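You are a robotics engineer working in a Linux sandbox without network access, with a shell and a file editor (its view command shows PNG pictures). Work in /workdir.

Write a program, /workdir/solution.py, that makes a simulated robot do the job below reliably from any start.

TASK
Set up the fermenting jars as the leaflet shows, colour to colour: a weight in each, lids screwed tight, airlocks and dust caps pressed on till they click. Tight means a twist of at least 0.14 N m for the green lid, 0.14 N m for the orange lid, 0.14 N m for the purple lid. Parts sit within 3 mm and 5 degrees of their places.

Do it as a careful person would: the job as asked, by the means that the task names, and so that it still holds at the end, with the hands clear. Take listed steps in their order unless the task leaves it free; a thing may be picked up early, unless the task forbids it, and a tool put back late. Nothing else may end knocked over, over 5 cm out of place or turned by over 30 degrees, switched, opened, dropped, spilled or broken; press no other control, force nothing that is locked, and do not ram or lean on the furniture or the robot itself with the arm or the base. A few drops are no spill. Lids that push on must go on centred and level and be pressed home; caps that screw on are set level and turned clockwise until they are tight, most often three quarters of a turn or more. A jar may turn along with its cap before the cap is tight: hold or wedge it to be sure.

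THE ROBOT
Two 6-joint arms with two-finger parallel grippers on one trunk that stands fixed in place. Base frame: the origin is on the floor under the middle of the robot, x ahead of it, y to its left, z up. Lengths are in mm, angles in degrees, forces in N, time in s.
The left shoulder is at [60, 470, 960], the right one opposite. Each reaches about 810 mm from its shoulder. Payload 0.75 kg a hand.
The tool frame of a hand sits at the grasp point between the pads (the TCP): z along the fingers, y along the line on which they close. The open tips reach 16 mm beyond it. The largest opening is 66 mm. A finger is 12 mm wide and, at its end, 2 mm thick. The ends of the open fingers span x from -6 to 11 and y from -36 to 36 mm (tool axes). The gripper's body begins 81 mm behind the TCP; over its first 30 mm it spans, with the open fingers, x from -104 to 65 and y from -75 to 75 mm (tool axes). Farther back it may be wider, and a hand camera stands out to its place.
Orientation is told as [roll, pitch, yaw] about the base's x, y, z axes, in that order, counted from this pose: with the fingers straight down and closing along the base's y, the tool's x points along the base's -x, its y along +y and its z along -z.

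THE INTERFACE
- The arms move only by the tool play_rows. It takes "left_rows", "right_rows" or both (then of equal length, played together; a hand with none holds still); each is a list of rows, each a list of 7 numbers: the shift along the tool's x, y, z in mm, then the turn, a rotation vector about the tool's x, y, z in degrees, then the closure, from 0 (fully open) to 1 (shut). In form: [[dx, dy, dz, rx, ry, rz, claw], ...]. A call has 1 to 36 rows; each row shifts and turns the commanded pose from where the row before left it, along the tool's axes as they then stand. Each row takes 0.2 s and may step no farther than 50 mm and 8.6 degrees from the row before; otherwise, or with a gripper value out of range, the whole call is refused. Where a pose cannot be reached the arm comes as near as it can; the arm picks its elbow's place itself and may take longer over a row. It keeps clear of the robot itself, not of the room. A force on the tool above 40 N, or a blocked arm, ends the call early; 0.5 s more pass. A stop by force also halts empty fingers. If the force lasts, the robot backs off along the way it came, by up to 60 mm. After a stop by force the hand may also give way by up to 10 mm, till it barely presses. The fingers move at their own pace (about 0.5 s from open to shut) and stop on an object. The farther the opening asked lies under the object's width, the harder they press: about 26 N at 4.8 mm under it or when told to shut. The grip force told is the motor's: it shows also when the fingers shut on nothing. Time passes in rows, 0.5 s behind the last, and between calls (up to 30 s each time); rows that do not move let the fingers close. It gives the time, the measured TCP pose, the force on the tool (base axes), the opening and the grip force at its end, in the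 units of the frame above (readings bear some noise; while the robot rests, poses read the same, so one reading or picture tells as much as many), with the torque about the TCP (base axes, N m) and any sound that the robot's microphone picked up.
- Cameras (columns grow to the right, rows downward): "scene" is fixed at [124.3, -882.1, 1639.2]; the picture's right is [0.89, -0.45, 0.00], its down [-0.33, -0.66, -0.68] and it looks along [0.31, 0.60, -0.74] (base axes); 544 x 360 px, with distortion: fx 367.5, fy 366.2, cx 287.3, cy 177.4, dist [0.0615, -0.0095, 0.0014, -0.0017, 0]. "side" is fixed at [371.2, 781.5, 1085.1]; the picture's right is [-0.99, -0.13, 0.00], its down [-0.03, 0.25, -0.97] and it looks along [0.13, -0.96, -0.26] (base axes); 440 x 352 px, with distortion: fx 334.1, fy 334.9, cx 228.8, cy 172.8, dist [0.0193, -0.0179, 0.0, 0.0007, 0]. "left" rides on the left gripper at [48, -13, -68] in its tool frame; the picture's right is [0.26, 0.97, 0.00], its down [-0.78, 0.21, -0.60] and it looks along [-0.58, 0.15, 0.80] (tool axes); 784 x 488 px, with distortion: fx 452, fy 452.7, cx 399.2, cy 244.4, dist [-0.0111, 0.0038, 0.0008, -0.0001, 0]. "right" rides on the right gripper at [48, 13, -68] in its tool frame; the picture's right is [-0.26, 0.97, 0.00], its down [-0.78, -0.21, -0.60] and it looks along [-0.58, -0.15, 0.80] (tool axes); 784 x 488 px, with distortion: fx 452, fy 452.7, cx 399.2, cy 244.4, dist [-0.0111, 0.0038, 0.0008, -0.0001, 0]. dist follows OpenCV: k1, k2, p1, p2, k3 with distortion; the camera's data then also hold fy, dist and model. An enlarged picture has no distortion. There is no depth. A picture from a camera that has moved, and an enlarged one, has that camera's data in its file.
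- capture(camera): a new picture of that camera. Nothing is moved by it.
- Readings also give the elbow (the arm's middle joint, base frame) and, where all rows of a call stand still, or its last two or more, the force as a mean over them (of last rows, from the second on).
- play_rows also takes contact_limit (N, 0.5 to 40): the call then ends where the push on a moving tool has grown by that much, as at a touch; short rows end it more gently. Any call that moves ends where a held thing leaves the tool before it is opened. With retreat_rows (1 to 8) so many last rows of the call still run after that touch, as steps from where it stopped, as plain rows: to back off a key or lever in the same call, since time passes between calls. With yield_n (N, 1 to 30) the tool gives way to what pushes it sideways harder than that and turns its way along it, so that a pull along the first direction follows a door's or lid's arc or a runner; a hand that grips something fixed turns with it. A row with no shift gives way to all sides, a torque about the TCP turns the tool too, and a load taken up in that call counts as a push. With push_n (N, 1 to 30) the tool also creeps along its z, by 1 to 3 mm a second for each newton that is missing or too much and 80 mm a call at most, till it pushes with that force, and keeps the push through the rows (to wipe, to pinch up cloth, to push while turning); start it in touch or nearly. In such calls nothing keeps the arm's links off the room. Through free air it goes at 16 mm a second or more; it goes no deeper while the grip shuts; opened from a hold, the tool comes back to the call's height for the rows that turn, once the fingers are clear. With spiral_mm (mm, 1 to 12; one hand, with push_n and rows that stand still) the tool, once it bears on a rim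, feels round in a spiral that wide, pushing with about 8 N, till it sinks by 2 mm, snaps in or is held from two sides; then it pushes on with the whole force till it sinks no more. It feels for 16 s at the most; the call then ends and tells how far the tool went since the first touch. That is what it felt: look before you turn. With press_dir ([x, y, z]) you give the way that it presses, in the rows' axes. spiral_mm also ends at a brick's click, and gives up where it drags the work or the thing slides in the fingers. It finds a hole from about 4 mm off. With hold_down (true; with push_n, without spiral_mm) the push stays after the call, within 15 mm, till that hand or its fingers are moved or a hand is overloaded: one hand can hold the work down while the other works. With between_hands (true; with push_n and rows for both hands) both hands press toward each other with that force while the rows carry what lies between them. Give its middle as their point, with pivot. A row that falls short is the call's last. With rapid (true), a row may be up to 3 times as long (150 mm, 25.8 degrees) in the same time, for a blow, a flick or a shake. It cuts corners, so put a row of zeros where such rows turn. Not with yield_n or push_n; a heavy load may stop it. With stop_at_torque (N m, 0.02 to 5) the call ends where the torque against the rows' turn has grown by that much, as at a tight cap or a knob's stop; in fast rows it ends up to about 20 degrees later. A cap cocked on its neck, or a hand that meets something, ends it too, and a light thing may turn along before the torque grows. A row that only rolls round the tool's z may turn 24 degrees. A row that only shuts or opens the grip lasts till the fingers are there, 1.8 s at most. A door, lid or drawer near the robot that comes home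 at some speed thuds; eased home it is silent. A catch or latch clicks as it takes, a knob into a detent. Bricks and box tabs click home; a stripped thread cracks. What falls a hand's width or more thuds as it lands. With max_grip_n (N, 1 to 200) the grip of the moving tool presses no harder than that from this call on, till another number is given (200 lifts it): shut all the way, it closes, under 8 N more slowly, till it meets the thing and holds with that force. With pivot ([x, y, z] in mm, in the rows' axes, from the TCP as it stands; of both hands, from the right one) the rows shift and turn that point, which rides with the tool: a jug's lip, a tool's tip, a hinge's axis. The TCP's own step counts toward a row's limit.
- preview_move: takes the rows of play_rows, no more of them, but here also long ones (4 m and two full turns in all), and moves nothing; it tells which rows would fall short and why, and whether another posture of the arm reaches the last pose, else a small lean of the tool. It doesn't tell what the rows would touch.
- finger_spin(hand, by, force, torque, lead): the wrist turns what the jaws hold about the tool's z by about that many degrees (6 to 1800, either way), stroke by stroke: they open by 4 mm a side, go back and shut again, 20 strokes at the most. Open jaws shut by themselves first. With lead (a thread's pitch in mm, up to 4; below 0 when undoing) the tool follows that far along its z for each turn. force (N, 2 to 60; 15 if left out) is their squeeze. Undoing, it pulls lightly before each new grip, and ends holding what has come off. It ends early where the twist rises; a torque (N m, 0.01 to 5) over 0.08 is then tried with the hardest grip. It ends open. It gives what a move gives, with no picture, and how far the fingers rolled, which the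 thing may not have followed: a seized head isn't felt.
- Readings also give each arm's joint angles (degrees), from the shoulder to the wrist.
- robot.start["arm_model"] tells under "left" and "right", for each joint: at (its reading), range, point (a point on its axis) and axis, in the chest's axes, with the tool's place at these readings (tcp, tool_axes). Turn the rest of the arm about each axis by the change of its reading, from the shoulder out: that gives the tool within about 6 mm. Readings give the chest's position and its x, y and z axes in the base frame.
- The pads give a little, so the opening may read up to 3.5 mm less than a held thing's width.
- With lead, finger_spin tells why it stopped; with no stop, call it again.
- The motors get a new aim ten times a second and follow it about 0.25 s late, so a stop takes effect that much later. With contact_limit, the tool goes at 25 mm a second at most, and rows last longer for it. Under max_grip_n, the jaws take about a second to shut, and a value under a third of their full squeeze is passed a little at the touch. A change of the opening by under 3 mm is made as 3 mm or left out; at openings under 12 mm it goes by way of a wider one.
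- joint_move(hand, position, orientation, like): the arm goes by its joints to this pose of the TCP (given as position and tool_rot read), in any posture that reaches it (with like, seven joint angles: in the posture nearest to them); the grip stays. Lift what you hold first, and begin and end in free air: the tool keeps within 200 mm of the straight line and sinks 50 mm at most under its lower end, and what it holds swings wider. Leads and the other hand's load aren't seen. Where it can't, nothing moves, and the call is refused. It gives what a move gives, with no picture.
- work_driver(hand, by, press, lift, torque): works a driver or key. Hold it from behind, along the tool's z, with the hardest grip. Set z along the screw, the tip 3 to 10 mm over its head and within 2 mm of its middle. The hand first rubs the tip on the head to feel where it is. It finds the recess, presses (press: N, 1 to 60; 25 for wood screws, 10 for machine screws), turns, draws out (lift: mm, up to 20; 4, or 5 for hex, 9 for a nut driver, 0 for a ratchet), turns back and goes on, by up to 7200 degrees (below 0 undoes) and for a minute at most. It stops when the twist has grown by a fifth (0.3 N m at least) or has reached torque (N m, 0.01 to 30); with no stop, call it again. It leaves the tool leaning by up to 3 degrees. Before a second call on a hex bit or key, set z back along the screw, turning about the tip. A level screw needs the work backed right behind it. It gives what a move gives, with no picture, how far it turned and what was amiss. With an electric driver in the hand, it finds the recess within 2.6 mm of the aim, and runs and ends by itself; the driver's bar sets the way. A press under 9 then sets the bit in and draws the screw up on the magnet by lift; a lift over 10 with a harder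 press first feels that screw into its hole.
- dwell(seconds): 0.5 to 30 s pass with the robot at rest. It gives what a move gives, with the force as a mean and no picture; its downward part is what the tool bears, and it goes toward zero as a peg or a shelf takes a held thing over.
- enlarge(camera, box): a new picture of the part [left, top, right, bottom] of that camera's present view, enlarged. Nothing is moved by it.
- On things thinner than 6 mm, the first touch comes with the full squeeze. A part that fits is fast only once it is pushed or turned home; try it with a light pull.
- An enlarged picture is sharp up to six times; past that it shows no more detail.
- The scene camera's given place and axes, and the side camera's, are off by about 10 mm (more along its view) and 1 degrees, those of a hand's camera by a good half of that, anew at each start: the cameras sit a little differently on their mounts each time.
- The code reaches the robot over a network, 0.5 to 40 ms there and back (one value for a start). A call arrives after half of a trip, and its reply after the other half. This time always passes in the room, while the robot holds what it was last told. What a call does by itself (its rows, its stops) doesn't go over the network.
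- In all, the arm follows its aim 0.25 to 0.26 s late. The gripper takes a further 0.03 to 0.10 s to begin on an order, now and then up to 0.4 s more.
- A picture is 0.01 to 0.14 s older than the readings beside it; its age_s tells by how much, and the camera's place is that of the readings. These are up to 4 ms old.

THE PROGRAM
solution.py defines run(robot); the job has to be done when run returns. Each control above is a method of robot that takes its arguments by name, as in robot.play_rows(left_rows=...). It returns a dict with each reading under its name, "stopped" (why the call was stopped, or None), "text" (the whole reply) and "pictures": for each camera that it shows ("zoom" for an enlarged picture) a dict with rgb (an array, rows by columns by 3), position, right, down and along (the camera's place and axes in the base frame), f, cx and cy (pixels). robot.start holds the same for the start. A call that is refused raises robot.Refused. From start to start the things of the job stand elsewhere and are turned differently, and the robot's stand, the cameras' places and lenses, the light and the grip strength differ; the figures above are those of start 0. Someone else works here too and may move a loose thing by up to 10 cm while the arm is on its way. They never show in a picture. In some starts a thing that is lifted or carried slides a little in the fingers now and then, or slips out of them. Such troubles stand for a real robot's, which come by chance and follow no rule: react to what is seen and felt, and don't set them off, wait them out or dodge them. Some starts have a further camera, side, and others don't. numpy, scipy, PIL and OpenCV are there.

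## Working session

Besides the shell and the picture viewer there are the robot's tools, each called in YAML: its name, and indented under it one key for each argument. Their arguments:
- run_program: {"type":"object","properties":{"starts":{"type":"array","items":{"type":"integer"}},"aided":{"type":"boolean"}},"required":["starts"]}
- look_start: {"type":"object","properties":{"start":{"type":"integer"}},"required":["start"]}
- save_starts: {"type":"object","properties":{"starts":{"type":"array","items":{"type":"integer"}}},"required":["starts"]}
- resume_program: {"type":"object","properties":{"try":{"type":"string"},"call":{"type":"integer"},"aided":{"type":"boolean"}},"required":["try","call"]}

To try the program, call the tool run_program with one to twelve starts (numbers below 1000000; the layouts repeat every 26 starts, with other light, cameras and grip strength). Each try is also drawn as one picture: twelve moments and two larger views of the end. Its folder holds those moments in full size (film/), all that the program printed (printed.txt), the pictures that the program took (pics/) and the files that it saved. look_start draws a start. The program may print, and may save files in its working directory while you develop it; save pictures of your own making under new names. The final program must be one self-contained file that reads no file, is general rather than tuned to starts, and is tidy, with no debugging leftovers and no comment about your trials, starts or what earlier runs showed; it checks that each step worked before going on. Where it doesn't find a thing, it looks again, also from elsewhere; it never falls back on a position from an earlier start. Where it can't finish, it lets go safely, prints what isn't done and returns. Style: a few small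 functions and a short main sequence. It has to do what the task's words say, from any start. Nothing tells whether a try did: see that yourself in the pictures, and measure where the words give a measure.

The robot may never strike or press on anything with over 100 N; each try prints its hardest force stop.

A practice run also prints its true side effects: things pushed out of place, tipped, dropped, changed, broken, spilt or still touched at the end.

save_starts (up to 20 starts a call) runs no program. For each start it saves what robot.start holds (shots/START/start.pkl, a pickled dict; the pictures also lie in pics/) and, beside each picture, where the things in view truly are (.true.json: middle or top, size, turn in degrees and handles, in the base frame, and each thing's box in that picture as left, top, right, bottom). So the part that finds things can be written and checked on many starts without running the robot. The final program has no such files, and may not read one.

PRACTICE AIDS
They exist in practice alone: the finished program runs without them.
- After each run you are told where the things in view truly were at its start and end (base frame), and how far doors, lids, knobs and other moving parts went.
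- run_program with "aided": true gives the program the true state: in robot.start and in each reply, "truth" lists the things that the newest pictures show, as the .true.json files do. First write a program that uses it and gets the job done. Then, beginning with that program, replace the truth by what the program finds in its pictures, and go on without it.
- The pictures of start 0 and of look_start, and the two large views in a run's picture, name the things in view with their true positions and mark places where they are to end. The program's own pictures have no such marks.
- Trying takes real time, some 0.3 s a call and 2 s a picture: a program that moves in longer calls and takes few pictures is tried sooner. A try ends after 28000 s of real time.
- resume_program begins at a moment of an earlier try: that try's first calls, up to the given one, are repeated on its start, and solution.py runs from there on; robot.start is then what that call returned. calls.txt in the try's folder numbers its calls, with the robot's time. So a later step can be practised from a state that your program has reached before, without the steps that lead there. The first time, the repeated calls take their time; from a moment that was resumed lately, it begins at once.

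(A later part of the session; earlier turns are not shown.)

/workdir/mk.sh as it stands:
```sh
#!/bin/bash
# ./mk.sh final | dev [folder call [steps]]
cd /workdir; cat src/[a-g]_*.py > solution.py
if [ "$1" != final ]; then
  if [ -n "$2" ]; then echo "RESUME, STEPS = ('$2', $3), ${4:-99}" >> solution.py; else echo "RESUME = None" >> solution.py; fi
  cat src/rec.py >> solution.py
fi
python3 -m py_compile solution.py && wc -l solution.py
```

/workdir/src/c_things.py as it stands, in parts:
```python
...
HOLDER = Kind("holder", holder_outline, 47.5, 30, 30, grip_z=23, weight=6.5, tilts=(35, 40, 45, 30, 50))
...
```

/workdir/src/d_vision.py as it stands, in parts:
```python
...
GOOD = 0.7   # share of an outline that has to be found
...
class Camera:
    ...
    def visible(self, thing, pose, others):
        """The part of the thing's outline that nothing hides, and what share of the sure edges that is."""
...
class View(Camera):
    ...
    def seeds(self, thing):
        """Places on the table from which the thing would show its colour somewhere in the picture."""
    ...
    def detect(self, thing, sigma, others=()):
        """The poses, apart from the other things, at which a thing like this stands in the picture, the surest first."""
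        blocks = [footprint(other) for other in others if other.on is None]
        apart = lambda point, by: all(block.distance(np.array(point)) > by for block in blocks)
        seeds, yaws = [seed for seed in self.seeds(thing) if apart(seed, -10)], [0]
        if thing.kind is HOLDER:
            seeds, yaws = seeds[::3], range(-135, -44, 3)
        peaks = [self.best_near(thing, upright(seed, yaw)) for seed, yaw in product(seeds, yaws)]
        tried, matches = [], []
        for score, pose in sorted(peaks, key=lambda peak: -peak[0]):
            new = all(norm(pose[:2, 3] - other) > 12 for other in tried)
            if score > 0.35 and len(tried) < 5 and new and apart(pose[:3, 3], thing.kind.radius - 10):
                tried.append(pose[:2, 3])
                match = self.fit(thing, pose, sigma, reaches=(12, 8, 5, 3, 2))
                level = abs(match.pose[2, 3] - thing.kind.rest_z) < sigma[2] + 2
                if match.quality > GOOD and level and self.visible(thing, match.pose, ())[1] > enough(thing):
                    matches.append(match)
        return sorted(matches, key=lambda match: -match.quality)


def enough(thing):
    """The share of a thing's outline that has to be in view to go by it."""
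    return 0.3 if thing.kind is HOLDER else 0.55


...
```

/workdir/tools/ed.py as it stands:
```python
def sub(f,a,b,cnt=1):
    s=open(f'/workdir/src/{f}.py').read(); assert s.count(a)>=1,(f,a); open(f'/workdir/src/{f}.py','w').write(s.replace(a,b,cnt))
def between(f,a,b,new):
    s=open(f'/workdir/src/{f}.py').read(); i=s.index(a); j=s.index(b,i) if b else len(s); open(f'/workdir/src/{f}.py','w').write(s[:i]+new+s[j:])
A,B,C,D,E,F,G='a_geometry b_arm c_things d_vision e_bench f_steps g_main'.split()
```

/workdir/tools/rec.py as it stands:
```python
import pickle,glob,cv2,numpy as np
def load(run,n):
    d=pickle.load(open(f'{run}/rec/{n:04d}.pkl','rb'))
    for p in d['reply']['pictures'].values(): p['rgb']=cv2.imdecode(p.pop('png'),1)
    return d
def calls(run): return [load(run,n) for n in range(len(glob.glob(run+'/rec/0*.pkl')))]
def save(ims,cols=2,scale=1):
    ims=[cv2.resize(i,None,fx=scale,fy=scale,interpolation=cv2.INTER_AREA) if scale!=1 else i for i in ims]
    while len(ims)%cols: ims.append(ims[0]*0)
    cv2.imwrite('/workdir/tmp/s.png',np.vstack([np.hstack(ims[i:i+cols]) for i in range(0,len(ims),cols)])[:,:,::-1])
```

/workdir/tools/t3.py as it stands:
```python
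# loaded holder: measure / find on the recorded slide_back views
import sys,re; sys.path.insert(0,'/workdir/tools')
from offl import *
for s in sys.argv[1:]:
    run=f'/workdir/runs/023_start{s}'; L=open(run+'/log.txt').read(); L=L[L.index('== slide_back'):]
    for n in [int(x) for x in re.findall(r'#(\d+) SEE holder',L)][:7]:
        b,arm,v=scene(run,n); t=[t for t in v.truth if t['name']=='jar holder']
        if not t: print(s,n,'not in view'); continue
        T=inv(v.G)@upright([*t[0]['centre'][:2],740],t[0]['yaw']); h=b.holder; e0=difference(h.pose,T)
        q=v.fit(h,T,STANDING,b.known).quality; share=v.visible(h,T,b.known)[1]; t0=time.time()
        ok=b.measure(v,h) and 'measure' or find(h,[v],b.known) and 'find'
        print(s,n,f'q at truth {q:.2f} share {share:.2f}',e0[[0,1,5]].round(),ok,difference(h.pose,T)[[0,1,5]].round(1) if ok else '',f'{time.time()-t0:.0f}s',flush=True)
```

View /workdir/tmp/s.png

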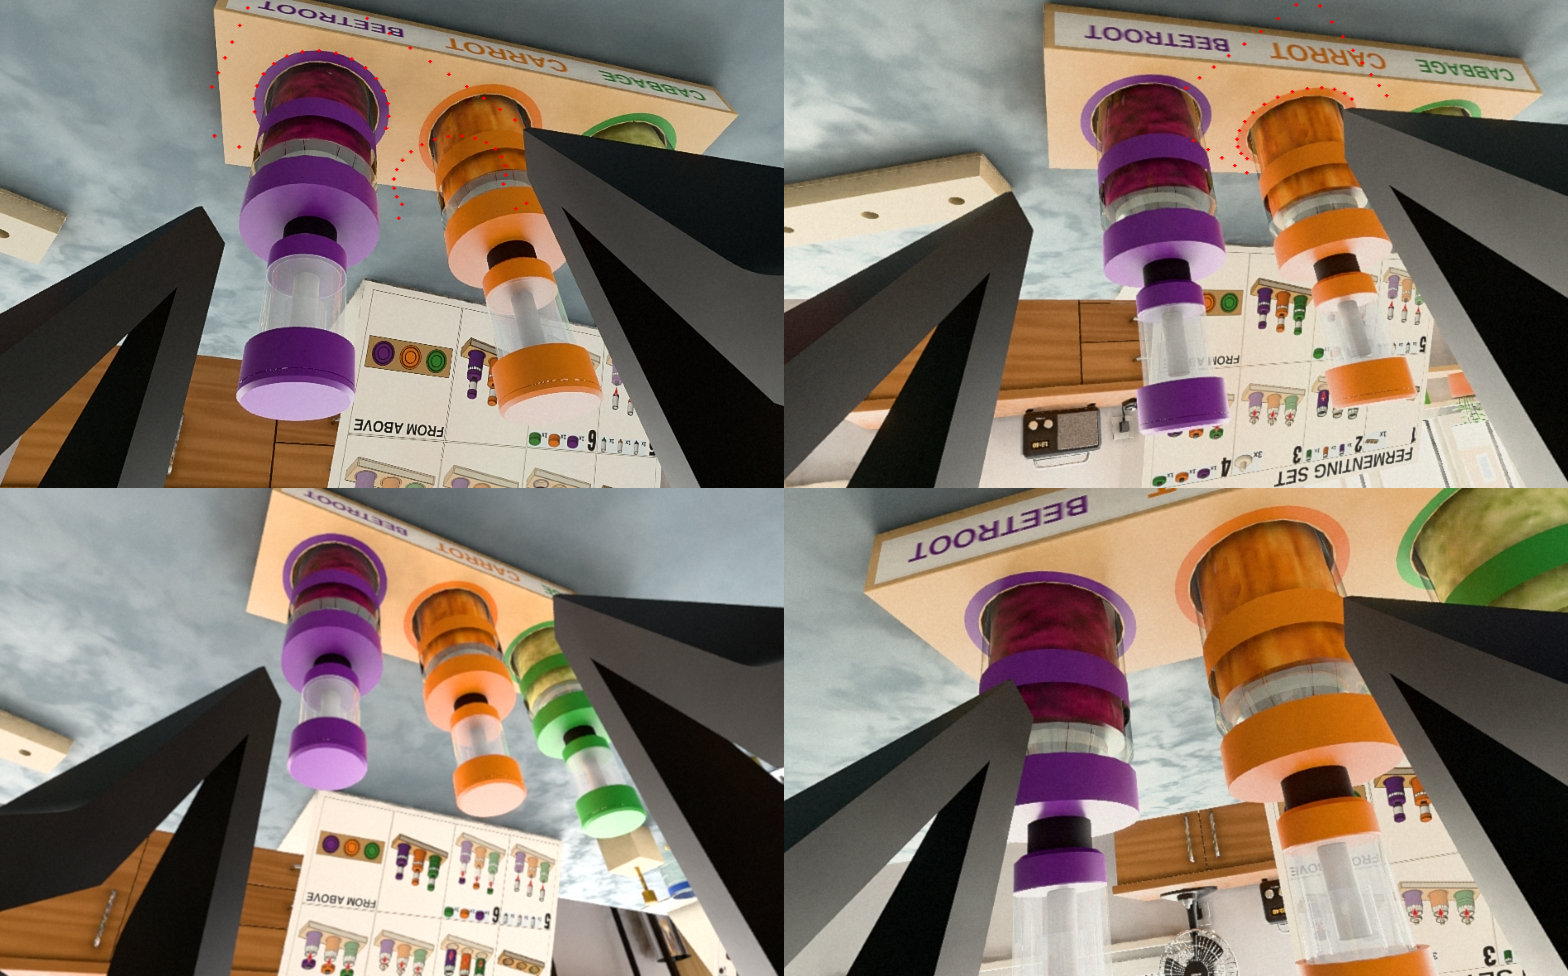

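```bash
cd /workdir; grep -h 'SEE holder' runs/02[13]*/log.txt | grep -v NOT | sed -E 's/.* q([0-9.]+) .*/\1/' | sort | uniq -c | tr '\n' ' '; cat > tmp/e4.py <<'E'
import sys; sys.path.insert(0,'tools')
from ed import *
sub(D,'''            seeds, yaws = seeds[::3], range(-135, -44, 3)
''','''            seeds, yaws = seeds[::3] + ([] if thing.local is None else [thing.at]), range(-135, -44, 3)
''')
sub(D,"                if match.quality > GOOD and level and self.visible(thing, match.pose, ())[1] > enough(thing):",
"                sure = match.quality > (0.88 if thing.kind is HOLDER else GOOD)\n                if sure and level and self.visible(thing, match.pose, ())[1] > enough(thing):")
E
python3 tmp/e4.py; (python3 tools/t3.py 29 1 6 > tmp/a.txt 2>&1 & python3 tools/t3.py 21 33 50 > tmp/b.txt 2>&1; wait); cat tmp/a.txt tmp/b.txt | cut -d' ' -f1,2,9- | tr -s ' ' | paste - - ; python3 tools/sim.py 24 & python3 tools/sim.py 12; wait; grep -H '== slide_back' runs/023*/log.txt
```

```text
      1 0.83       1 0.89       1 0.90       1 0.91       2 0.92       2 0.93       4 0.95       1 0.96       5 0.97       9 0.98      60 1.00 29 631 [1. 2. 0.] measure [-0.5 -0.3 0.1] 0s	29 648 [ 0. -18. -1.] find [-0.9 -0.1 0. ] 3s
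29 651 [ 0. -18. -1.] find [-0.6 0.3 -0.1] 3s	29 654 [ 0. -18. -1.] find [-0.9 0.1 0. ] 2s
29 678 [ 5. -41. -2.] False 2s	29 681 [ 5. -41. -2.] find [-0.2 -0.2 0.3] 3s
29 684 [ 5. -41. -2.] find [-0.5 0.1 0.2] 4s	1 597 [-0. 2. -0.] measure [ 0.5 -0.1 -0.2] 0s
1 614 [ 1. 23. -1.] find [-0.7 -0.4 0.6] 2s	1 617 [ 1. 23. -1.] find [-0.2 -0.4 0.4] 2s
1 620 [ 1. 23. -1.] find [-0.7 -0.5 0.4] 4s	1 711 [ 1. 23. -1.] find [-0.8 -0.3 0.6] 2s
1 714 [ 1. 23. -1.] find [-0.3 -0.4 0.5] 2s	1 717 [ 1. 23. -1.] find [-0.6 -0.5 0.3] 3s
6 592 [ 1. 0. -1.] measure [-0.1 0.5 -0.4] 0s	6 609 [ 1. -15. -1.] find [-0.2 -0.5 -0.2] 1s
6 612 [ 1. -15. -1.] find [-0.1 -0.5 -0.2] 2s	6 615 [ 1. -15. -1.] find [-0.1 -0.3 -0.3] 3s
6 632 [ 6. -31. -2.] find [-0.6 0.1 0. ] 2s	6 635 [ 6. -31. -2.] find [-0.3 0.1 0.1] 2s
6 638 [ 6. -31. -2.] find [-0.3 0.4 0. ] 3s	21 557 [-1. 0. 0.] measure [-0.1 -1.3 0.4] 0s
21 574 [ -2. -12. -1.] find [-0.9 -0.5 0.5] 4s	21 577 [ -2. -12. -1.] find [-1.4 -0.2 0.5] 2s
21 580 [ -2. -12. -1.] find [-1.2 -0.7 0.4] 3s	21 671 [ -2. -12. -1.] find [-1. -0.5 0.5] 4s
21 674 [ -2. -12. -1.] find [-0.4 1.1 0.4] 3s	21 677 [ -2. -12. -1.] find [-0.5 -0.1 0.5] 4s
33 609 [ 0. 0. -0.] measure [ 1.1 -0.3 -0.4] 0s	33 626 [ -1. -13. -1.] measure [ 0.5 -0.3 0. ] 0s
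33 643 [ -2. -24. -1.] find [ 0.2 -0.3 0.5] 3s	33 646 [ -2. -24. -1.] find [ 0.8 -0.4 0.4] 3s
33 649 [ -2. -24. -1.] find [ 1.1 -0.3 0.4] 2s	33 675 [ -3. -28. -1.] find [0.7 0.4 0.4] 2s
33 678 [ -3. -28. -1.] find [0.5 0.3 0.4] 3s	50 587 [-1. -1. 0.] measure [-1.1 0.1 0.4] 0s
50 605 [ -0. -30. -1.] find [ 0.2 0.6 -0.1] 2s	50 608 [ -0. -30. -1.] find [ 0.1 0.3 -0.2] 2s
50 611 [ -0. -30. -1.] find [-0.1 0.8 -0. ] 2s	50 636 [ 5. -62. -8.] find [-1. -0.3 -0.3] 2s
50 639 [ 5. -62. -8.] find [-0.2 -0.1 -0.2] 2s	50 642 [ 5. -62. -8.] False 3s
12 ok 16s {'calls': 346, 'rows': 2761, 'pics': 62} ['park ww 133', 'holder w16 right', 'weight for the green jar by left']
24 ok 22s {'calls': 384, 'rows': 2933, 'pics': 68} ['park ww 21', 'park ww 31', 'park pd 152', 'park od 28', 'holder w16 right']
runs/023_start1/log.txt:== slide_back  call 592 t1090 real1688
runs/023_start12/log.txt:== slide_back  call 560 t1073 real1681
runs/023_start21/log.txt:== slide_back  call 552 t1024 real1617
runs/023_start29/log.txt:== slide_back  call 626 t1154 real1844
runs/023_start33/log.txt:== slide_back  call 604 t1128 real1772
runs/023_start50/log.txt:== slide_back  call 582 t1085 real1674
runs/023_start6/log.txt:== slide_back  call 587 t1097 real1674
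```

```bash
cd /workdir; ./mk.sh dev; cp solution.py bak/024.py
```

```text
1465 solution.py
```

run_program:
  starts: [55,57,60,61,63,65,67,69,71,72,74,76]
  aided: true

```text
start 55: the program ran to its end; ended at 1507 s after 864 calls; force stops 0; side effects: none; picture: runs/024_start55/film.png
truly, at the start (base frame, mm): jar holder middle [613.0, -135.0, 755.0], turned -80.0 degrees; cabbage jar middle [549.0, 200.0, 795.0], turned -75.0 degrees; pickle weight middle [468.0, -49.0, 753.0], turned -99.0 degrees; carrot jar middle [681.0, 176.0, 795.0], turned -97.0 degrees; pickle weight middle [436.0, -133.0, 753.0], turned -83.0 degrees; beetroot jar middle [568.0, 106.0, 795.0], turned -97.0 degrees; pickle weight middle [428.0, -234.0, 753.0], turned -85.0 degrees; green lid middle [491.0, -505.0, 754.0], turned -96.0 degrees; green airlock middle [714.0, -404.0, 782.0], turned -112.0 degrees; green dust cap middle [402.0, 164.0, 749.0], turned -65.0 degrees; orange lid middle [603.0, -396.0, 754.0], turned -91.0 degrees; orange airlock middle [690.0, -464.0, 782.0], turned -112.0 degrees; orange dust cap middle [426.0, 48.0, 749.0], turned -109.0 degrees; purple lid middle [434.0, -313.0, 754.0], turned -97.0 degrees; purple airlock middle [738.0, -343.0, 782.0], turned -112.0 degrees; purple dust cap middle [483.0, 126.0, 749.0], turned -89.0 degrees
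truly, at the end (base frame, mm): jar holder middle [378.0, -77.0, 755.0], turned -91.0 degrees; cabbage jar middle [378.0, 19.0, 801.0], turned -163.0 degrees; pickle weight middle [376.0, -170.0, 841.0], turned 130.0 degrees; carrot jar middle [379.0, -78.0, 801.0], turned -168.0 degrees; pickle weight middle [378.0, -76.0, 841.0], turned 111.0 degrees; beetroot jar middle [376.0, -171.0, 801.0], turned 156.0 degrees; pickle weight middle [375.0, 18.0, 841.0], turned -102.0 degrees; green lid middle [378.0, 19.0, 857.0], turned 65.0 degrees; green airlock middle [378.0, 19.0, 893.0], turned -40.0 degrees; green dust cap middle [402.0, 164.0, 749.0], turned -65.0 degrees; orange lid middle [379.0, -78.0, 857.0], turned 76.0 degrees; orange airlock middle [379.0, -78.0, 893.0], turned -58.0 degrees; orange dust cap middle [488.0, 49.0, 749.0], turned -86.0 degrees; purple lid middle [376.0, -171.0, 857.0], turned 75.0 degrees; purple airlock middle [376.0, -171.0, 893.0], turned -77.0 degrees; purple dust cap middle [376.0, -171.0, 925.0], turned -54.0 degrees
fit_one: the orange dust cap doesn't go in
fit_one: the orange dust cap doesn't go in
fit_one: the orange dust cap doesn't go in
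fit_one: the orange dust cap doesn't go in
Not done: orange dust cap, green dust cap, holder back in its place

start 57: the program ran to its end; ended at 1174 s after 619 calls; force stops 0; side effects: none; picture: runs/024_start57/film.png
truly, at the start (base frame, mm): jar holder middle [574.0, -119.0, 755.0], turned -86.0 degrees; cabbage jar middle [558.0, 228.0, 795.0], turned -82.0 degrees; pickle weight middle [424.0, -56.0, 753.0], turned -64.0 degrees; carrot jar middle [674.0, 181.0, 795.0], turned -62.0 degrees; pickle weight middle [455.0, -141.0, 753.0], turned -108.0 degrees; beetroot jar middle [559.0, 105.0, 795.0], turned -101.0 degrees; pickle weight middle [456.0, -248.0, 753.0], turned -83.0 degrees; green lid middle [392.0, -442.0, 754.0], turned -128.0 degrees; green airlock middle [699.0, -461.0, 782.0], turned -52.0 degrees; green dust cap middle [355.0, 121.0, 749.0], turned -128.0 degrees; orange lid middle [558.0, -410.0, 754.0], turned -74.0 degrees; orange airlock middle [739.0, -512.0, 782.0], turned -52.0 degrees; orange dust cap middle [396.0, 45.0, 749.0], turned -63.0 degrees; purple lid middle [442.0, -334.0, 754.0], turned -94.0 degrees; purple airlock middle [659.0, -409.0, 782.0], turned -52.0 degrees; purple dust cap middle [480.0, 124.0, 749.0], turned -108.0 degrees
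truly, at the end (base frame, mm): jar holder middle [575.0, -110.0, 755.0], turned -86.0 degrees; cabbage jar middle [568.0, -14.0, 801.0], turned -173.0 degrees; pickle weight middle [580.0, -204.0, 841.0], turned 144.0 degrees; carrot jar middle [574.0, -109.0, 801.0], turned -114.0 degrees; pickle weight middle [575.0, -111.0, 841.0], turned 80.0 degrees; beetroot jar middle [580.0, -204.0, 801.0], turned -178.0 degrees; pickle weight middle [568.0, -15.0, 841.0], turned -96.0 degrees; green lid middle [568.0, -14.0, 857.0], turned 30.0 degrees; green airlock middle [568.0, -14.0, 893.0], turned 58.0 degrees; green dust cap middle [568.0, -14.0, 925.0], turned -110.0 degrees; orange lid middle [574.0, -109.0, 857.0], turned 94.0 degrees; orange airlock middle [574.0, -109.0, 893.0], turned 6.0 degrees; orange dust cap middle [574.0, -109.0, 925.0], turned 11.0 degrees; purple lid middle [580.0, -204.0, 857.0], turned 83.0 degrees; purple airlock middle [580.0, -204.0, 893.0], turned -17.0 degrees; purple dust cap middle [580.0, -204.0, 925.0], turned -90.0 degrees

start 60: the program ran to its end; ended at 1126 s after 565 calls; force stops 0; side effects: none; picture: runs/024_start60/film.png
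truly, at the start (base frame, mm): jar holder middle [566.0, -145.0, 755.0], turned -89.0 degrees; cabbage jar middle [691.0, 223.0, 795.0], turned -91.0 degrees; pickle weight middle [465.0, -33.0, 753.0], turned -95.0 degrees; carrot jar middle [603.0, 180.0, 795.0], turned -58.0 degrees; pickle weight middle [461.0, -110.0, 753.0], turned -88.0 degrees; beetroot jar middle [605.0, 83.0, 795.0], turned -91.0 degrees; pickle weight middle [470.0, -197.0, 753.0], turned -74.0 degrees; green lid middle [405.0, -455.0, 754.0], turned -67.0 degrees; green airlock middle [757.0, -300.0, 782.0], turned -108.0 degrees; green dust cap middle [429.0, 203.0, 749.0], turned -65.0 degrees; orange lid middle [614.0, -346.0, 754.0], turned -90.0 degrees; orange airlock middle [737.0, -362.0, 782.0], turned -108.0 degrees; orange dust cap middle [348.0, -66.0, 749.0], turned -123.0 degrees; purple lid middle [357.0, -254.0, 754.0], turned -104.0 degrees; purple airlock middle [777.0, -238.0, 782.0], turned -108.0 degrees; purple dust cap middle [511.0, 147.0, 749.0], turned -80.0 degrees
truly, at the end (base frame, mm): jar holder middle [372.0, -76.0, 770.0], turned -90.0 degrees; cabbage jar middle [691.0, 223.0, 795.0], turned -91.0 degrees; pickle weight middle [461.0, -271.0, 753.0], turned -115.0 degrees; carrot jar middle [603.0, 180.0, 795.0], turned -58.0 degrees; pickle weight middle [405.0, -183.0, 753.0], turned -87.0 degrees; beetroot jar middle [605.0, 83.0, 795.0], turned -91.0 degrees; pickle weight middle [470.0, -197.0, 753.0], turned -74.0 degrees; green lid middle [405.0, -455.0, 754.0], turned -67.0 degrees; green airlock middle [757.0, -300.0, 782.0], turned -108.0 degrees; green dust cap middle [429.0, 203.0, 749.0], turned -65.0 degrees; orange lid middle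 [614.0, -346.0, 754.0], turned -90.0 degrees; orange airlock middle [737.0, -362.0, 782.0], turned -108.0 degrees; orange dust cap middle [339.0, 109.0, 749.0], turned -113.0 degrees; purple lid middle [359.0, -291.0, 754.0], turned -110.0 degrees; purple airlock middle [777.0, -238.0, 782.0], turned -108.0 degrees; purple dust cap middle [511.0, 147.0, 749.0], turned -80.0 degrees
bring_holder: the holder is nowhere to be seen
bring_holder: the holder is nowhere to be seen
bring_holder: the holder is nowhere to be seen
bring_holder: the holder is nowhere to be seen
Not done: purple jar, orange jar, green jar, weight for the green jar, weight for the orange jar, weight for the purple jar, green lid, orange lid, purple lid, green airlock, orange airlock, purple airlock, purple dust cap, orange dust cap, green dust cap, holder back in its place

start 61: the program ran to its end; ended at 1220 s after 651 calls; force stops 0; side effects: none; picture: runs/024_start61/film.png
truly, at the start (base frame, mm): jar holder middle [601.0, -60.0, 755.0], turned -92.0 degrees; cabbage jar middle [661.0, 334.0, 795.0], turned -67.0 degrees; pickle weight middle [454.0, 42.0, 753.0], turned -78.0 degrees; carrot jar middle [682.0, 194.0, 795.0], turned -86.0 degrees; pickle weight middle [457.0, -43.0, 753.0], turned -62.0 degrees; beetroot jar middle [579.0, 213.0, 795.0], turned -93.0 degrees; pickle weight middle [463.0, -117.0, 753.0], turned -119.0 degrees; green lid middle [544.0, -351.0, 754.0], turned -82.0 degrees; green airlock middle [771.0, -272.0, 782.0], turned -74.0 degrees; green dust cap middle [474.0, 331.0, 749.0], turned -60.0 degrees; orange lid middle [579.0, -263.0, 754.0], turned -83.0 degrees; orange airlock middle [789.0, -334.0, 782.0], turned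 -74.0 degrees; orange dust cap middle [427.0, 120.0, 749.0], turned -97.0 degrees; purple lid middle [401.0, -222.0, 754.0], turned -60.0 degrees; purple airlock middle [753.0, -209.0, 782.0], turned -74.0 degrees; purple dust cap middle [475.0, 180.0, 749.0], turned -86.0 degrees
truly, at the end (base frame, mm): jar holder middle [602.0, -57.0, 755.0], turned -92.0 degrees; cabbage jar middle [605.0, 38.0, 801.0], turned 147.0 degrees; pickle weight middle [598.0, -152.0, 841.0], turned -148.0 degrees; carrot jar middle [601.0, -57.0, 801.0], turned 121.0 degrees; pickle weight middle [600.0, -56.0, 841.0], turned 66.0 degrees; beetroot jar middle [597.0, -152.0, 801.0], turned -145.0 degrees; pickle weight middle [603.0, 38.0, 841.0], turned -148.0 degrees; green lid middle [605.0, 38.0, 857.0], turned 59.0 degrees; green airlock middle [605.0, 38.0, 893.0], turned -53.0 degrees; green dust cap middle [605.0, 38.0, 925.0], turned -128.0 degrees; orange lid middle [601.0, -57.0, 857.0], turned 10.0 degrees; orange airlock middle [601.0, -57.0, 893.0], turned -53.0 degrees; orange dust cap middle [601.0, -57.0, 925.0], turned -117.0 degrees; purple lid middle [597.0, -152.0, 857.0], turned 136.0 degrees; purple airlock middle [597.0, -152.0, 893.0], turned -74.0 degrees; purple dust cap middle [597.0, -152.0, 925.0], turned -79.0 degrees

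start 63: the program ran to its end; ended at 1267 s after 682 calls; force stops 0; side effects: none; picture: runs/024_start63/film.png
truly, at the start (base frame, mm): jar holder middle [634.0, -170.0, 755.0], turned -83.0 degrees; cabbage jar middle [572.0, 218.0, 795.0], turned -107.0 degrees; pickle weight middle [422.0, -81.0, 753.0], turned -92.0 degrees; carrot jar middle [650.0, 92.0, 795.0], turned -79.0 degrees; pickle weight middle [490.0, -101.0, 753.0], turned -116.0 degrees; beetroot jar middle [538.0, 86.0, 795.0], turned -91.0 degrees; pickle weight middle [464.0, -199.0, 753.0], turned -58.0 degrees; green lid middle [509.0, -502.0, 754.0], turned -55.0 degrees; green airlock middle [771.0, -425.0, 782.0], turned -78.0 degrees; green dust cap middle [410.0, 185.0, 749.0], turned -100.0 degrees; orange lid middle [588.0, -398.0, 754.0], turned -113.0 degrees; orange airlock middle [784.0, -488.0, 782.0], turned -78.0 degrees; orange dust cap middle [424.0, -13.0, 749.0], turned -96.0 degrees; purple lid middle [508.0, -287.0, 754.0], turned -118.0 degrees; purple airlock middle [757.0, -361.0, 782.0], turned -78.0 degrees; purple dust cap middle [377.0, 55.0, 749.0], turned -126.0 degrees
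truly, at the end (base frame, mm): jar holder middle [633.0, -163.0, 755.0], turned -83.0 degrees; cabbage jar middle [620.0, -67.0, 801.0], turned 127.0 degrees; pickle weight middle [644.0, -256.0, 841.0], turned -31.0 degrees; carrot jar middle [632.0, -162.0, 801.0], turned -140.0 degrees; pickle weight middle [634.0, -163.0, 841.0], turned -128.0 degrees; beetroot jar middle [644.0, -257.0, 801.0], turned -112.0 degrees; pickle weight middle [621.0, -69.0, 841.0], turned 143.0 degrees; green lid middle [620.0, -67.0, 857.0], turned 103.0 degrees; green airlock middle [620.0, -67.0, 893.0], turned -34.0 degrees; green dust cap middle [620.0, -67.0, 925.0], turned -80.0 degrees; orange lid middle [632.0, -162.0, 857.0], turned 88.0 degrees; orange airlock middle [632.0, -162.0, 893.0], turned -35.0 degrees; orange dust cap middle [632.0, -162.0, 925.0], turned -36.0 degrees; purple lid middle [644.0, -257.0, 857.0], turned 148.0 degrees; purple airlock middle [644.0, -257.0, 893.0], turned -56.0 degrees; purple dust cap middle [644.0, -257.0, 925.0], turned -80.0 degrees

start 65: the program ran to its end; ended at 1184 s after 638 calls; force stops 0; side effects: none; picture: runs/024_start65/film.png
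truly, at the start (base frame, mm): jar holder middle [625.0, -124.0, 755.0], turned -99.0 degrees; cabbage jar middle [674.0, 231.0, 795.0], turned -97.0 degrees; pickle weight middle [472.0, -70.0, 753.0], turned -90.0 degrees; carrot jar middle [566.0, 188.0, 795.0], turned -116.0 degrees; pickle weight middle [497.0, -164.0, 753.0], turned -104.0 degrees; beetroot jar middle [585.0, 99.0, 795.0], turned -94.0 degrees; pickle weight middle [419.0, -240.0, 753.0], turned -96.0 degrees; green lid middle [506.0, -497.0, 754.0], turned -66.0 degrees; green airlock middle [684.0, -410.0, 782.0], turned -67.0 degrees; green dust cap middle [357.0, 114.0, 749.0], turned -75.0 degrees; orange lid middle [561.0, -397.0, 754.0], turned -97.0 degrees; orange airlock middle [709.0, -470.0, 782.0], turned -67.0 degrees; orange dust cap middle [394.0, 11.0, 749.0], turned -109.0 degrees; purple lid middle [339.0, -253.0, 754.0], turned -72.0 degrees; purple airlock middle [659.0, -350.0, 782.0], turned -67.0 degrees; purple dust cap middle [445.0, 102.0, 749.0], turned -80.0 degrees
truly, at the end (base frame, mm): jar holder middle [627.0, -112.0, 755.0], turned -99.0 degrees; cabbage jar middle [640.0, -17.0, 801.0], turned 142.0 degrees; pickle weight middle [626.0, -113.0, 841.0], turned 129.0 degrees; carrot jar middle [626.0, -113.0, 801.0], turned 154.0 degrees; pickle weight middle [611.0, -208.0, 841.0], turned -137.0 degrees; beetroot jar middle [611.0, -207.0, 801.0], turned 136.0 degrees; pickle weight middle [638.0, -17.0, 841.0], turned -97.0 degrees; green lid middle [640.0, -17.0, 857.0], turned 109.0 degrees; green airlock middle [640.0, -17.0, 893.0], turned 33.0 degrees; green dust cap middle [640.0, -17.0, 925.0], turned -59.0 degrees; orange lid middle [626.0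, -113.0, 857.0], turned 58.0 degrees; orange airlock middle [626.0, -113.0, 893.0], turned -25.0 degrees; orange dust cap middle [626.0, -113.0, 925.0], turned -77.0 degrees; purple lid middle [611.0, -207.0, 857.0], turned 104.0 degrees; purple airlock middle [611.0, -207.0, 893.0], turned -33.0 degrees; purple dust cap middle [611.0, -207.0, 925.0], turned -71.0 degrees

start 67: the program ran to its end; ended at 1215 s after 657 calls; force stops 0; side effects: none; picture: runs/024_start67/film.png
truly, at the start (base frame, mm): jar holder middle [601.0, -128.0, 755.0], turned -84.0 degrees; cabbage jar middle [560.0, 167.0, 795.0], turned -108.0 degrees; pickle weight middle [420.0, -70.0, 753.0], turned -62.0 degrees; carrot jar middle [663.0, 120.0, 795.0], turned -122.0 degrees; pickle weight middle [488.0, -148.0, 753.0], turned -109.0 degrees; beetroot jar middle [570.0, 80.0, 795.0], turned -90.0 degrees; pickle weight middle [494.0, -277.0, 753.0], turned -99.0 degrees; green lid middle [342.0, -398.0, 754.0], turned -95.0 degrees; green airlock middle [789.0, -325.0, 782.0], turned -88.0 degrees; green dust cap middle [357.0, 74.0, 749.0], turned -91.0 degrees; orange lid middle [626.0, -413.0, 754.0], turned -117.0 degrees; orange airlock middle [791.0, -390.0, 782.0], turned -88.0 degrees; orange dust cap middle [423.0, 9.0, 749.0], turned -113.0 degrees; purple lid middle [532.0, -404.0, 754.0], turned -107.0 degrees; purple airlock middle [787.0, -260.0, 782.0], turned -88.0 degrees; purple dust cap middle [424.0, 148.0, 749.0], turned -61.0 degrees
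truly, at the end (base frame, mm): jar holder middle [602.0, -123.0, 755.0], turned -84.0 degrees; cabbage jar middle [591.0, -29.0, 801.0], turned -169.0 degrees; pickle weight middle [611.0, -218.0, 841.0], turned 167.0 degrees; carrot jar middle [601.0, -124.0, 801.0], turned -125.0 degrees; pickle weight middle [599.0, -126.0, 841.0], turned -97.0 degrees; beetroot jar middle [610.0, -217.0, 801.0], turned 158.0 degrees; pickle weight middle [589.0, -31.0, 841.0], turned -103.0 degrees; green lid middle [591.0, -29.0, 857.0], turned 133.0 degrees; green airlock middle [591.0, -29.0, 893.0], turned -45.0 degrees; green dust cap middle [591.0, -29.0, 925.0], turned -56.0 degrees; orange lid middle [601.0, -124.0, 857.0], turned 86.0 degrees; orange airlock middle [601.0, -124.0, 893.0], turned -69.0 degrees; orange dust cap middle [601.0, -124.0, 925.0], turned -35.0 degrees; purple lid middle [610.0, -217.0, 857.0], turned 84.0 degrees; purple airlock middle [610.0, -217.0, 893.0], turned -65.0 degrees; purple dust cap middle [610.0, -217.0, 925.0], turned -40.0 degrees

start 69: the program ran to its end; ended at 1218 s after 650 calls; force stops 0; side effects: none; picture: runs/024_start69/film.png
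truly, at the start (base frame, mm): jar holder middle [633.0, -148.0, 755.0], turned -88.0 degrees; cabbage jar middle [543.0, 181.0, 795.0], turned -64.0 degrees; pickle weight middle [474.0, -54.0, 753.0], turned -90.0 degrees; carrot jar middle [663.0, 190.0, 795.0], turned -58.0 degrees; pickle weight middle [540.0, -235.0, 753.0], turned -102.0 degrees; beetroot jar middle [612.0, 63.0, 795.0], turned -89.0 degrees; pickle weight middle [443.0, -187.0, 753.0], turned -91.0 degrees; green lid middle [360.0, -398.0, 754.0], turned -112.0 degrees; green airlock middle [763.0, -424.0, 782.0], turned -109.0 degrees; green dust cap middle [349.0, 97.0, 749.0], turned -103.0 degrees; orange lid middle [585.0, -378.0, 754.0], turned -83.0 degrees; orange airlock middle [742.0, -486.0, 782.0], turned -109.0 degrees; orange dust cap middle [483.0, 49.0, 749.0], turned -90.0 degrees; purple lid middle [442.0, -295.0, 754.0], turned -68.0 degrees; purple airlock middle [784.0, -363.0, 782.0], turned -109.0 degrees; purple dust cap middle [417.0, 85.0, 749.0], turned -111.0 degrees
truly, at the end (base frame, mm): jar holder middle [621.0, -170.0, 755.0], turned -89.0 degrees; cabbage jar middle [617.0, -74.0, 801.0], turned -123.0 degrees; pickle weight middle [620.0, -171.0, 841.0], turned -31.0 degrees; carrot jar middle [620.0, -170.0, 801.0], turned -82.0 degrees; pickle weight middle [617.0, -73.0, 841.0], turned -92.0 degrees; beetroot jar middle [622.0, -265.0, 801.0], turned -166.0 degrees; pickle weight middle [623.0, -266.0, 841.0], turned 148.0 degrees; green lid middle [617.0, -74.0, 857.0], turned 88.0 degrees; green airlock middle [617.0, -74.0, 893.0], turned -53.0 degrees; green dust cap middle [617.0, -74.0, 925.0], turned -72.0 degrees; orange lid middle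 [620.0, -170.0, 857.0], turned 111.0 degrees; orange airlock middle [620.0, -170.0, 893.0], turned -56.0 degrees; orange dust cap middle [620.0, -170.0, 925.0], turned -65.0 degrees; purple lid middle [622.0, -265.0, 857.0], turned 102.0 degrees; purple airlock middle [622.0, -265.0, 893.0], turned -49.0 degrees; purple dust cap middle [622.0, -265.0, 925.0], turned -87.0 degrees

start 71: the program ran to its end; ended at 1269 s after 656 calls; force stops 0; side effects: none; picture: runs/024_start71/film.png
truly, at the start (base frame, mm): jar holder middle [575.0, -134.0, 755.0], turned -94.0 degrees; cabbage jar middle [550.0, 223.0, 795.0], turned -72.0 degrees; pickle weight middle [406.0, -132.0, 753.0], turned -106.0 degrees; carrot jar middle [678.0, 162.0, 795.0], turned -57.0 degrees; pickle weight middle [472.0, -157.0, 753.0], turned -78.0 degrees; beetroot jar middle [543.0, 115.0, 795.0], turned -104.0 degrees; pickle weight middle [477.0, -256.0, 753.0], turned -83.0 degrees; green lid middle [400.0, -443.0, 754.0], turned -52.0 degrees; green airlock middle [769.0, -374.0, 782.0], turned -121.0 degrees; green dust cap middle [464.0, 237.0, 749.0], turned -99.0 degrees; orange lid middle [644.0, -383.0, 754.0], turned -68.0 degrees; orange airlock middle [736.0, -430.0, 782.0], turned -121.0 degrees; orange dust cap middle [452.0, -25.0, 749.0], turned -118.0 degrees; purple lid middle [471.0, -344.0, 754.0], turned -72.0 degrees; purple airlock middle [802.0, -318.0, 782.0], turned -121.0 degrees; purple dust cap middle [453.0, 119.0, 749.0], turned -99.0 degrees
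truly, at the end (base frame, mm): jar holder middle [575.0, -127.0, 755.0], turned -94.0 degrees; cabbage jar middle [582.0, -32.0, 801.0], turned -150.0 degrees; pickle weight middle [574.0, -127.0, 841.0], turned -162.0 degrees; carrot jar middle [575.0, -127.0, 801.0], turned -135.0 degrees; pickle weight middle [567.0, -221.0, 841.0], turned -122.0 degrees; beetroot jar middle [567.0, -221.0, 801.0], turned 176.0 degrees; pickle weight middle [581.0, -34.0, 841.0], turned -101.0 degrees; green lid middle [582.0, -32.0, 857.0], turned 158.0 degrees; green airlock middle [582.0, -32.0, 893.0], turned -65.0 degrees; green dust cap middle [582.0, -32.0, 925.0], turned -128.0 degrees; orange lid middle [575.0, -127.0, 857.0], turned 93.0 degrees; orange airlock middle [575.0, -127.0, 893.0], turned -75.0 degrees; orange dust cap middle [575.0, -127.0, 925.0], turned -72.0 degrees; purple lid middle [567.0, -221.0, 857.0], turned 103.0 degrees; purple airlock middle [567.0, -221.0, 893.0], turned -51.0 degrees; purple dust cap middle [567.0, -221.0, 925.0], turned -87.0 degrees
fit_one: the right arm can't take a straight way

start 72: the program ran to its end; ended at 1240 s after 640 calls; force stops 0; side effects: none; picture: runs/024_start72/film.png
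truly, at the start (base frame, mm): jar holder middle [583.0, -46.0, 755.0], turned -101.0 degrees; cabbage jar middle [539.0, 294.0, 795.0], turned -84.0 degrees; pickle weight middle [422.0, 47.0, 753.0], turned -103.0 degrees; carrot jar middle [683.0, 217.0, 795.0], turned -82.0 degrees; pickle weight middle [443.0, -70.0, 753.0], turned -92.0 degrees; beetroot jar middle [557.0, 200.0, 795.0], turned -103.0 degrees; pickle weight middle [466.0, -175.0, 753.0], turned -106.0 degrees; green lid middle [575.0, -385.0, 754.0], turned -77.0 degrees; green airlock middle [743.0, -333.0, 782.0], turned -61.0 degrees; green dust cap middle [393.0, 285.0, 749.0], turned -111.0 degrees; orange lid middle [568.0, -255.0, 754.0], turned -86.0 degrees; orange airlock middle [775.0, -389.0, 782.0], turned -61.0 degrees; orange dust cap middle [416.0, 119.0, 749.0], turned -79.0 degrees; purple lid middle [380.0, -194.0, 754.0], turned -79.0 degrees; purple airlock middle [711.0, -276.0, 782.0], turned -61.0 degrees; purple dust cap middle [481.0, 163.0, 749.0], turned -87.0 degrees
truly, at the end (base frame, mm): jar holder middle [582.0, -41.0, 755.0], turned -101.0 degrees; cabbage jar middle [598.0, 54.0, 801.0], turned 90.0 degrees; pickle weight middle [563.0, -135.0, 841.0], turned 68.0 degrees; carrot jar middle [581.0, -42.0, 801.0], turned 137.0 degrees; pickle weight middle [598.0, 52.0, 841.0], turned 80.0 degrees; beetroot jar middle [563.0, -135.0, 801.0], turned -14.0 degrees; pickle weight middle [582.0, -43.0, 841.0], turned 69.0 degrees; green lid middle [598.0, 54.0, 857.0], turned 53.0 degrees; green airlock middle [598.0, 54.0, 893.0], turned -64.0 degrees; green dust cap middle [598.0, 54.0, 925.0], turned -97.0 degrees; orange lid middle [581.0, -42.0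, 857.0], turned 19.0 degrees; orange airlock middle [581.0, -42.0, 893.0], turned -47.0 degrees; orange dust cap middle [581.0, -42.0, 925.0], turned -96.0 degrees; purple lid middle [563.0, -135.0, 857.0], turned -113.0 degrees; purple airlock middle [563.0, -135.0, 893.0], turned -43.0 degrees; purple dust cap middle [563.0, -135.0, 925.0], turned -86.0 degrees

start 74: the program ran to its end; ended at 1457 s after 828 calls; force stops 0; side effects: none; picture: runs/024_start74/film.png
truly, at the start (base frame, mm): jar holder middle [632.0, -162.0, 755.0], turned -105.0 degrees; cabbage jar middle [537.0, 162.0, 795.0], turned -93.0 degrees; pickle weight middle [448.0, -67.0, 753.0], turned -60.0 degrees; carrot jar middle [658.0, 145.0, 795.0], turned -106.0 degrees; pickle weight middle [479.0, -138.0, 753.0], turned -105.0 degrees; beetroot jar middle [555.0, 62.0, 795.0], turned -86.0 degrees; pickle weight middle [460.0, -276.0, 753.0], turned -90.0 degrees; green lid middle [458.0, -498.0, 754.0], turned -90.0 degrees; green airlock middle [781.0, -433.0, 782.0], turned -93.0 degrees; green dust cap middle [519.0, 246.0, 749.0], turned -65.0 degrees; orange lid middle [571.0, -376.0, 754.0], turned -85.0 degrees; orange airlock middle [777.0, -498.0, 782.0], turned -93.0 degrees; orange dust cap middle [357.0, -23.0, 749.0], turned -97.0 degrees; purple lid middle [470.0, -367.0, 754.0], turned -54.0 degrees; purple airlock middle [785.0, -369.0, 782.0], turned -93.0 degrees; purple dust cap middle [417.0, 98.0, 749.0], turned -111.0 degrees
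truly, at the end (base frame, mm): jar holder middle [635.0, -151.0, 755.0], turned -105.0 degrees; cabbage jar middle [659.0, -58.0, 801.0], turned 179.0 degrees; pickle weight middle [635.0, -150.0, 841.0], turned 144.0 degrees; carrot jar middle [634.0, -150.0, 801.0], turned -160.0 degrees; pickle weight middle [609.0, -244.0, 841.0], turned -175.0 degrees; beetroot jar middle [609.0, -243.0, 801.0], turned 134.0 degrees; pickle weight middle [658.0, -58.0, 841.0], turned -119.0 degrees; green lid middle [659.0, -58.0, 857.0], turned 76.0 degrees; green airlock middle [659.0, -58.0, 893.0], turned -63.0 degrees; green dust cap middle [659.0, -58.0, 925.0], turned -110.0 degrees; orange lid middle [634.0, -150.0, 857.0], turned 96.0 degrees; orange airlock middle [634.0, -150.0, 893.0], turned -74.0 degrees; orange dust cap middle [634.0, -150.0, 925.0], turned -25.0 degrees; purple lid middle [609.0, -243.0, 857.0], turned 83.0 degrees; purple airlock middle [609.0, -243.0, 893.0], turned -94.0 degrees; purple dust cap middle [609.0, -243.0, 925.0], turned -95.0 degrees
fit_one: the green jar doesn't go in

start 76: the program ran to its end; ended at 1223 s after 665 calls; force stops 0; side effects: none; picture: runs/024_start76/film.png
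truly, at the start (base frame, mm): jar holder middle [561.0, -150.0, 755.0], turned -88.0 degrees; cabbage jar middle [585.0, 229.0, 795.0], turned -117.0 degrees; pickle weight middle [441.0, -80.0, 753.0], turned -91.0 degrees; carrot jar middle [690.0, 146.0, 795.0], turned -83.0 degrees; pickle weight middle [433.0, -155.0, 753.0], turned -74.0 degrees; beetroot jar middle [600.0, 105.0, 795.0], turned -64.0 degrees; pickle weight middle [465.0, -283.0, 753.0], turned -89.0 degrees; green lid middle [447.0, -487.0, 754.0], turned -91.0 degrees; green airlock middle [703.0, -324.0, 782.0], turned -62.0 degrees; green dust cap middle [379.0, 122.0, 749.0], turned -79.0 degrees; orange lid middle [568.0, -408.0, 754.0], turned -67.0 degrees; orange airlock middle [735.0, -381.0, 782.0], turned -62.0 degrees; orange dust cap middle [455.0, 38.0, 749.0], turned -95.0 degrees; purple lid middle [469.0, -402.0, 754.0], turned -89.0 degrees; purple airlock middle [672.0, -266.0, 782.0], turned -62.0 degrees; purple dust cap middle [341.0, -1.0, 749.0], turned -68.0 degrees
truly, at the end (base frame, mm): jar holder middle [562.0, -147.0, 755.0], turned -88.0 degrees; cabbage jar middle [559.0, -51.0, 801.0], turned 145.0 degrees; pickle weight middle [560.0, -148.0, 841.0], turned 166.0 degrees; carrot jar middle [562.0, -146.0, 801.0], turned 169.0 degrees; pickle weight middle [564.0, -244.0, 841.0], turned 154.0 degrees; beetroot jar middle [563.0, -243.0, 801.0], turned -149.0 degrees; pickle weight middle [556.0, -52.0, 841.0], turned -113.0 degrees; green lid middle [559.0, -51.0, 857.0], turned 33.0 degrees; green airlock middle [559.0, -51.0, 893.0], turned -4.0 degrees; green dust cap middle [559.0, -51.0, 925.0], turned -52.0 degrees; orange lid middle [562.0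, -146.0, 857.0], turned 128.0 degrees; orange airlock middle [562.0, -146.0, 893.0], turned -16.0 degrees; orange dust cap middle [562.0, -146.0, 925.0], turned -67.0 degrees; purple lid middle [563.0, -243.0, 857.0], turned 75.0 degrees; purple airlock middle [563.0, -243.0, 893.0], turned -34.0 degrees; purple dust cap middle [563.0, -243.0, 925.0], turned -22.0 degrees
```

```bash
cd /workdir && ls && wc -l src/*.py && ls runs | tail -30
```

```text
__pycache__
bak
build.sh
dev
mk.sh
pics
runs
shots
solution.py
src
start0
tmp
tools
   93 src/a_geometry.py
  203 src/b_arm.py
  223 src/c_things.py
  275 src/d_vision.py
  145 src/e_bench.py
  398 src/f_steps.py
   15 src/g_main.py
  112 src/rec.py
 1464 total
018_start59
019_start12
020_start12
021_start1
021_start12
021_start21
021_start33
021_start50
021_start6
022_start50
023_start1
023_start12
023_start21
023_start29
023_start33
023_start44
023_start50
023_start6
024_start55
024_start57
024_start60
024_start61
024_start63
024_start65
024_start67
024_start69
024_start71
024_start72
024_start74
024_start76
```

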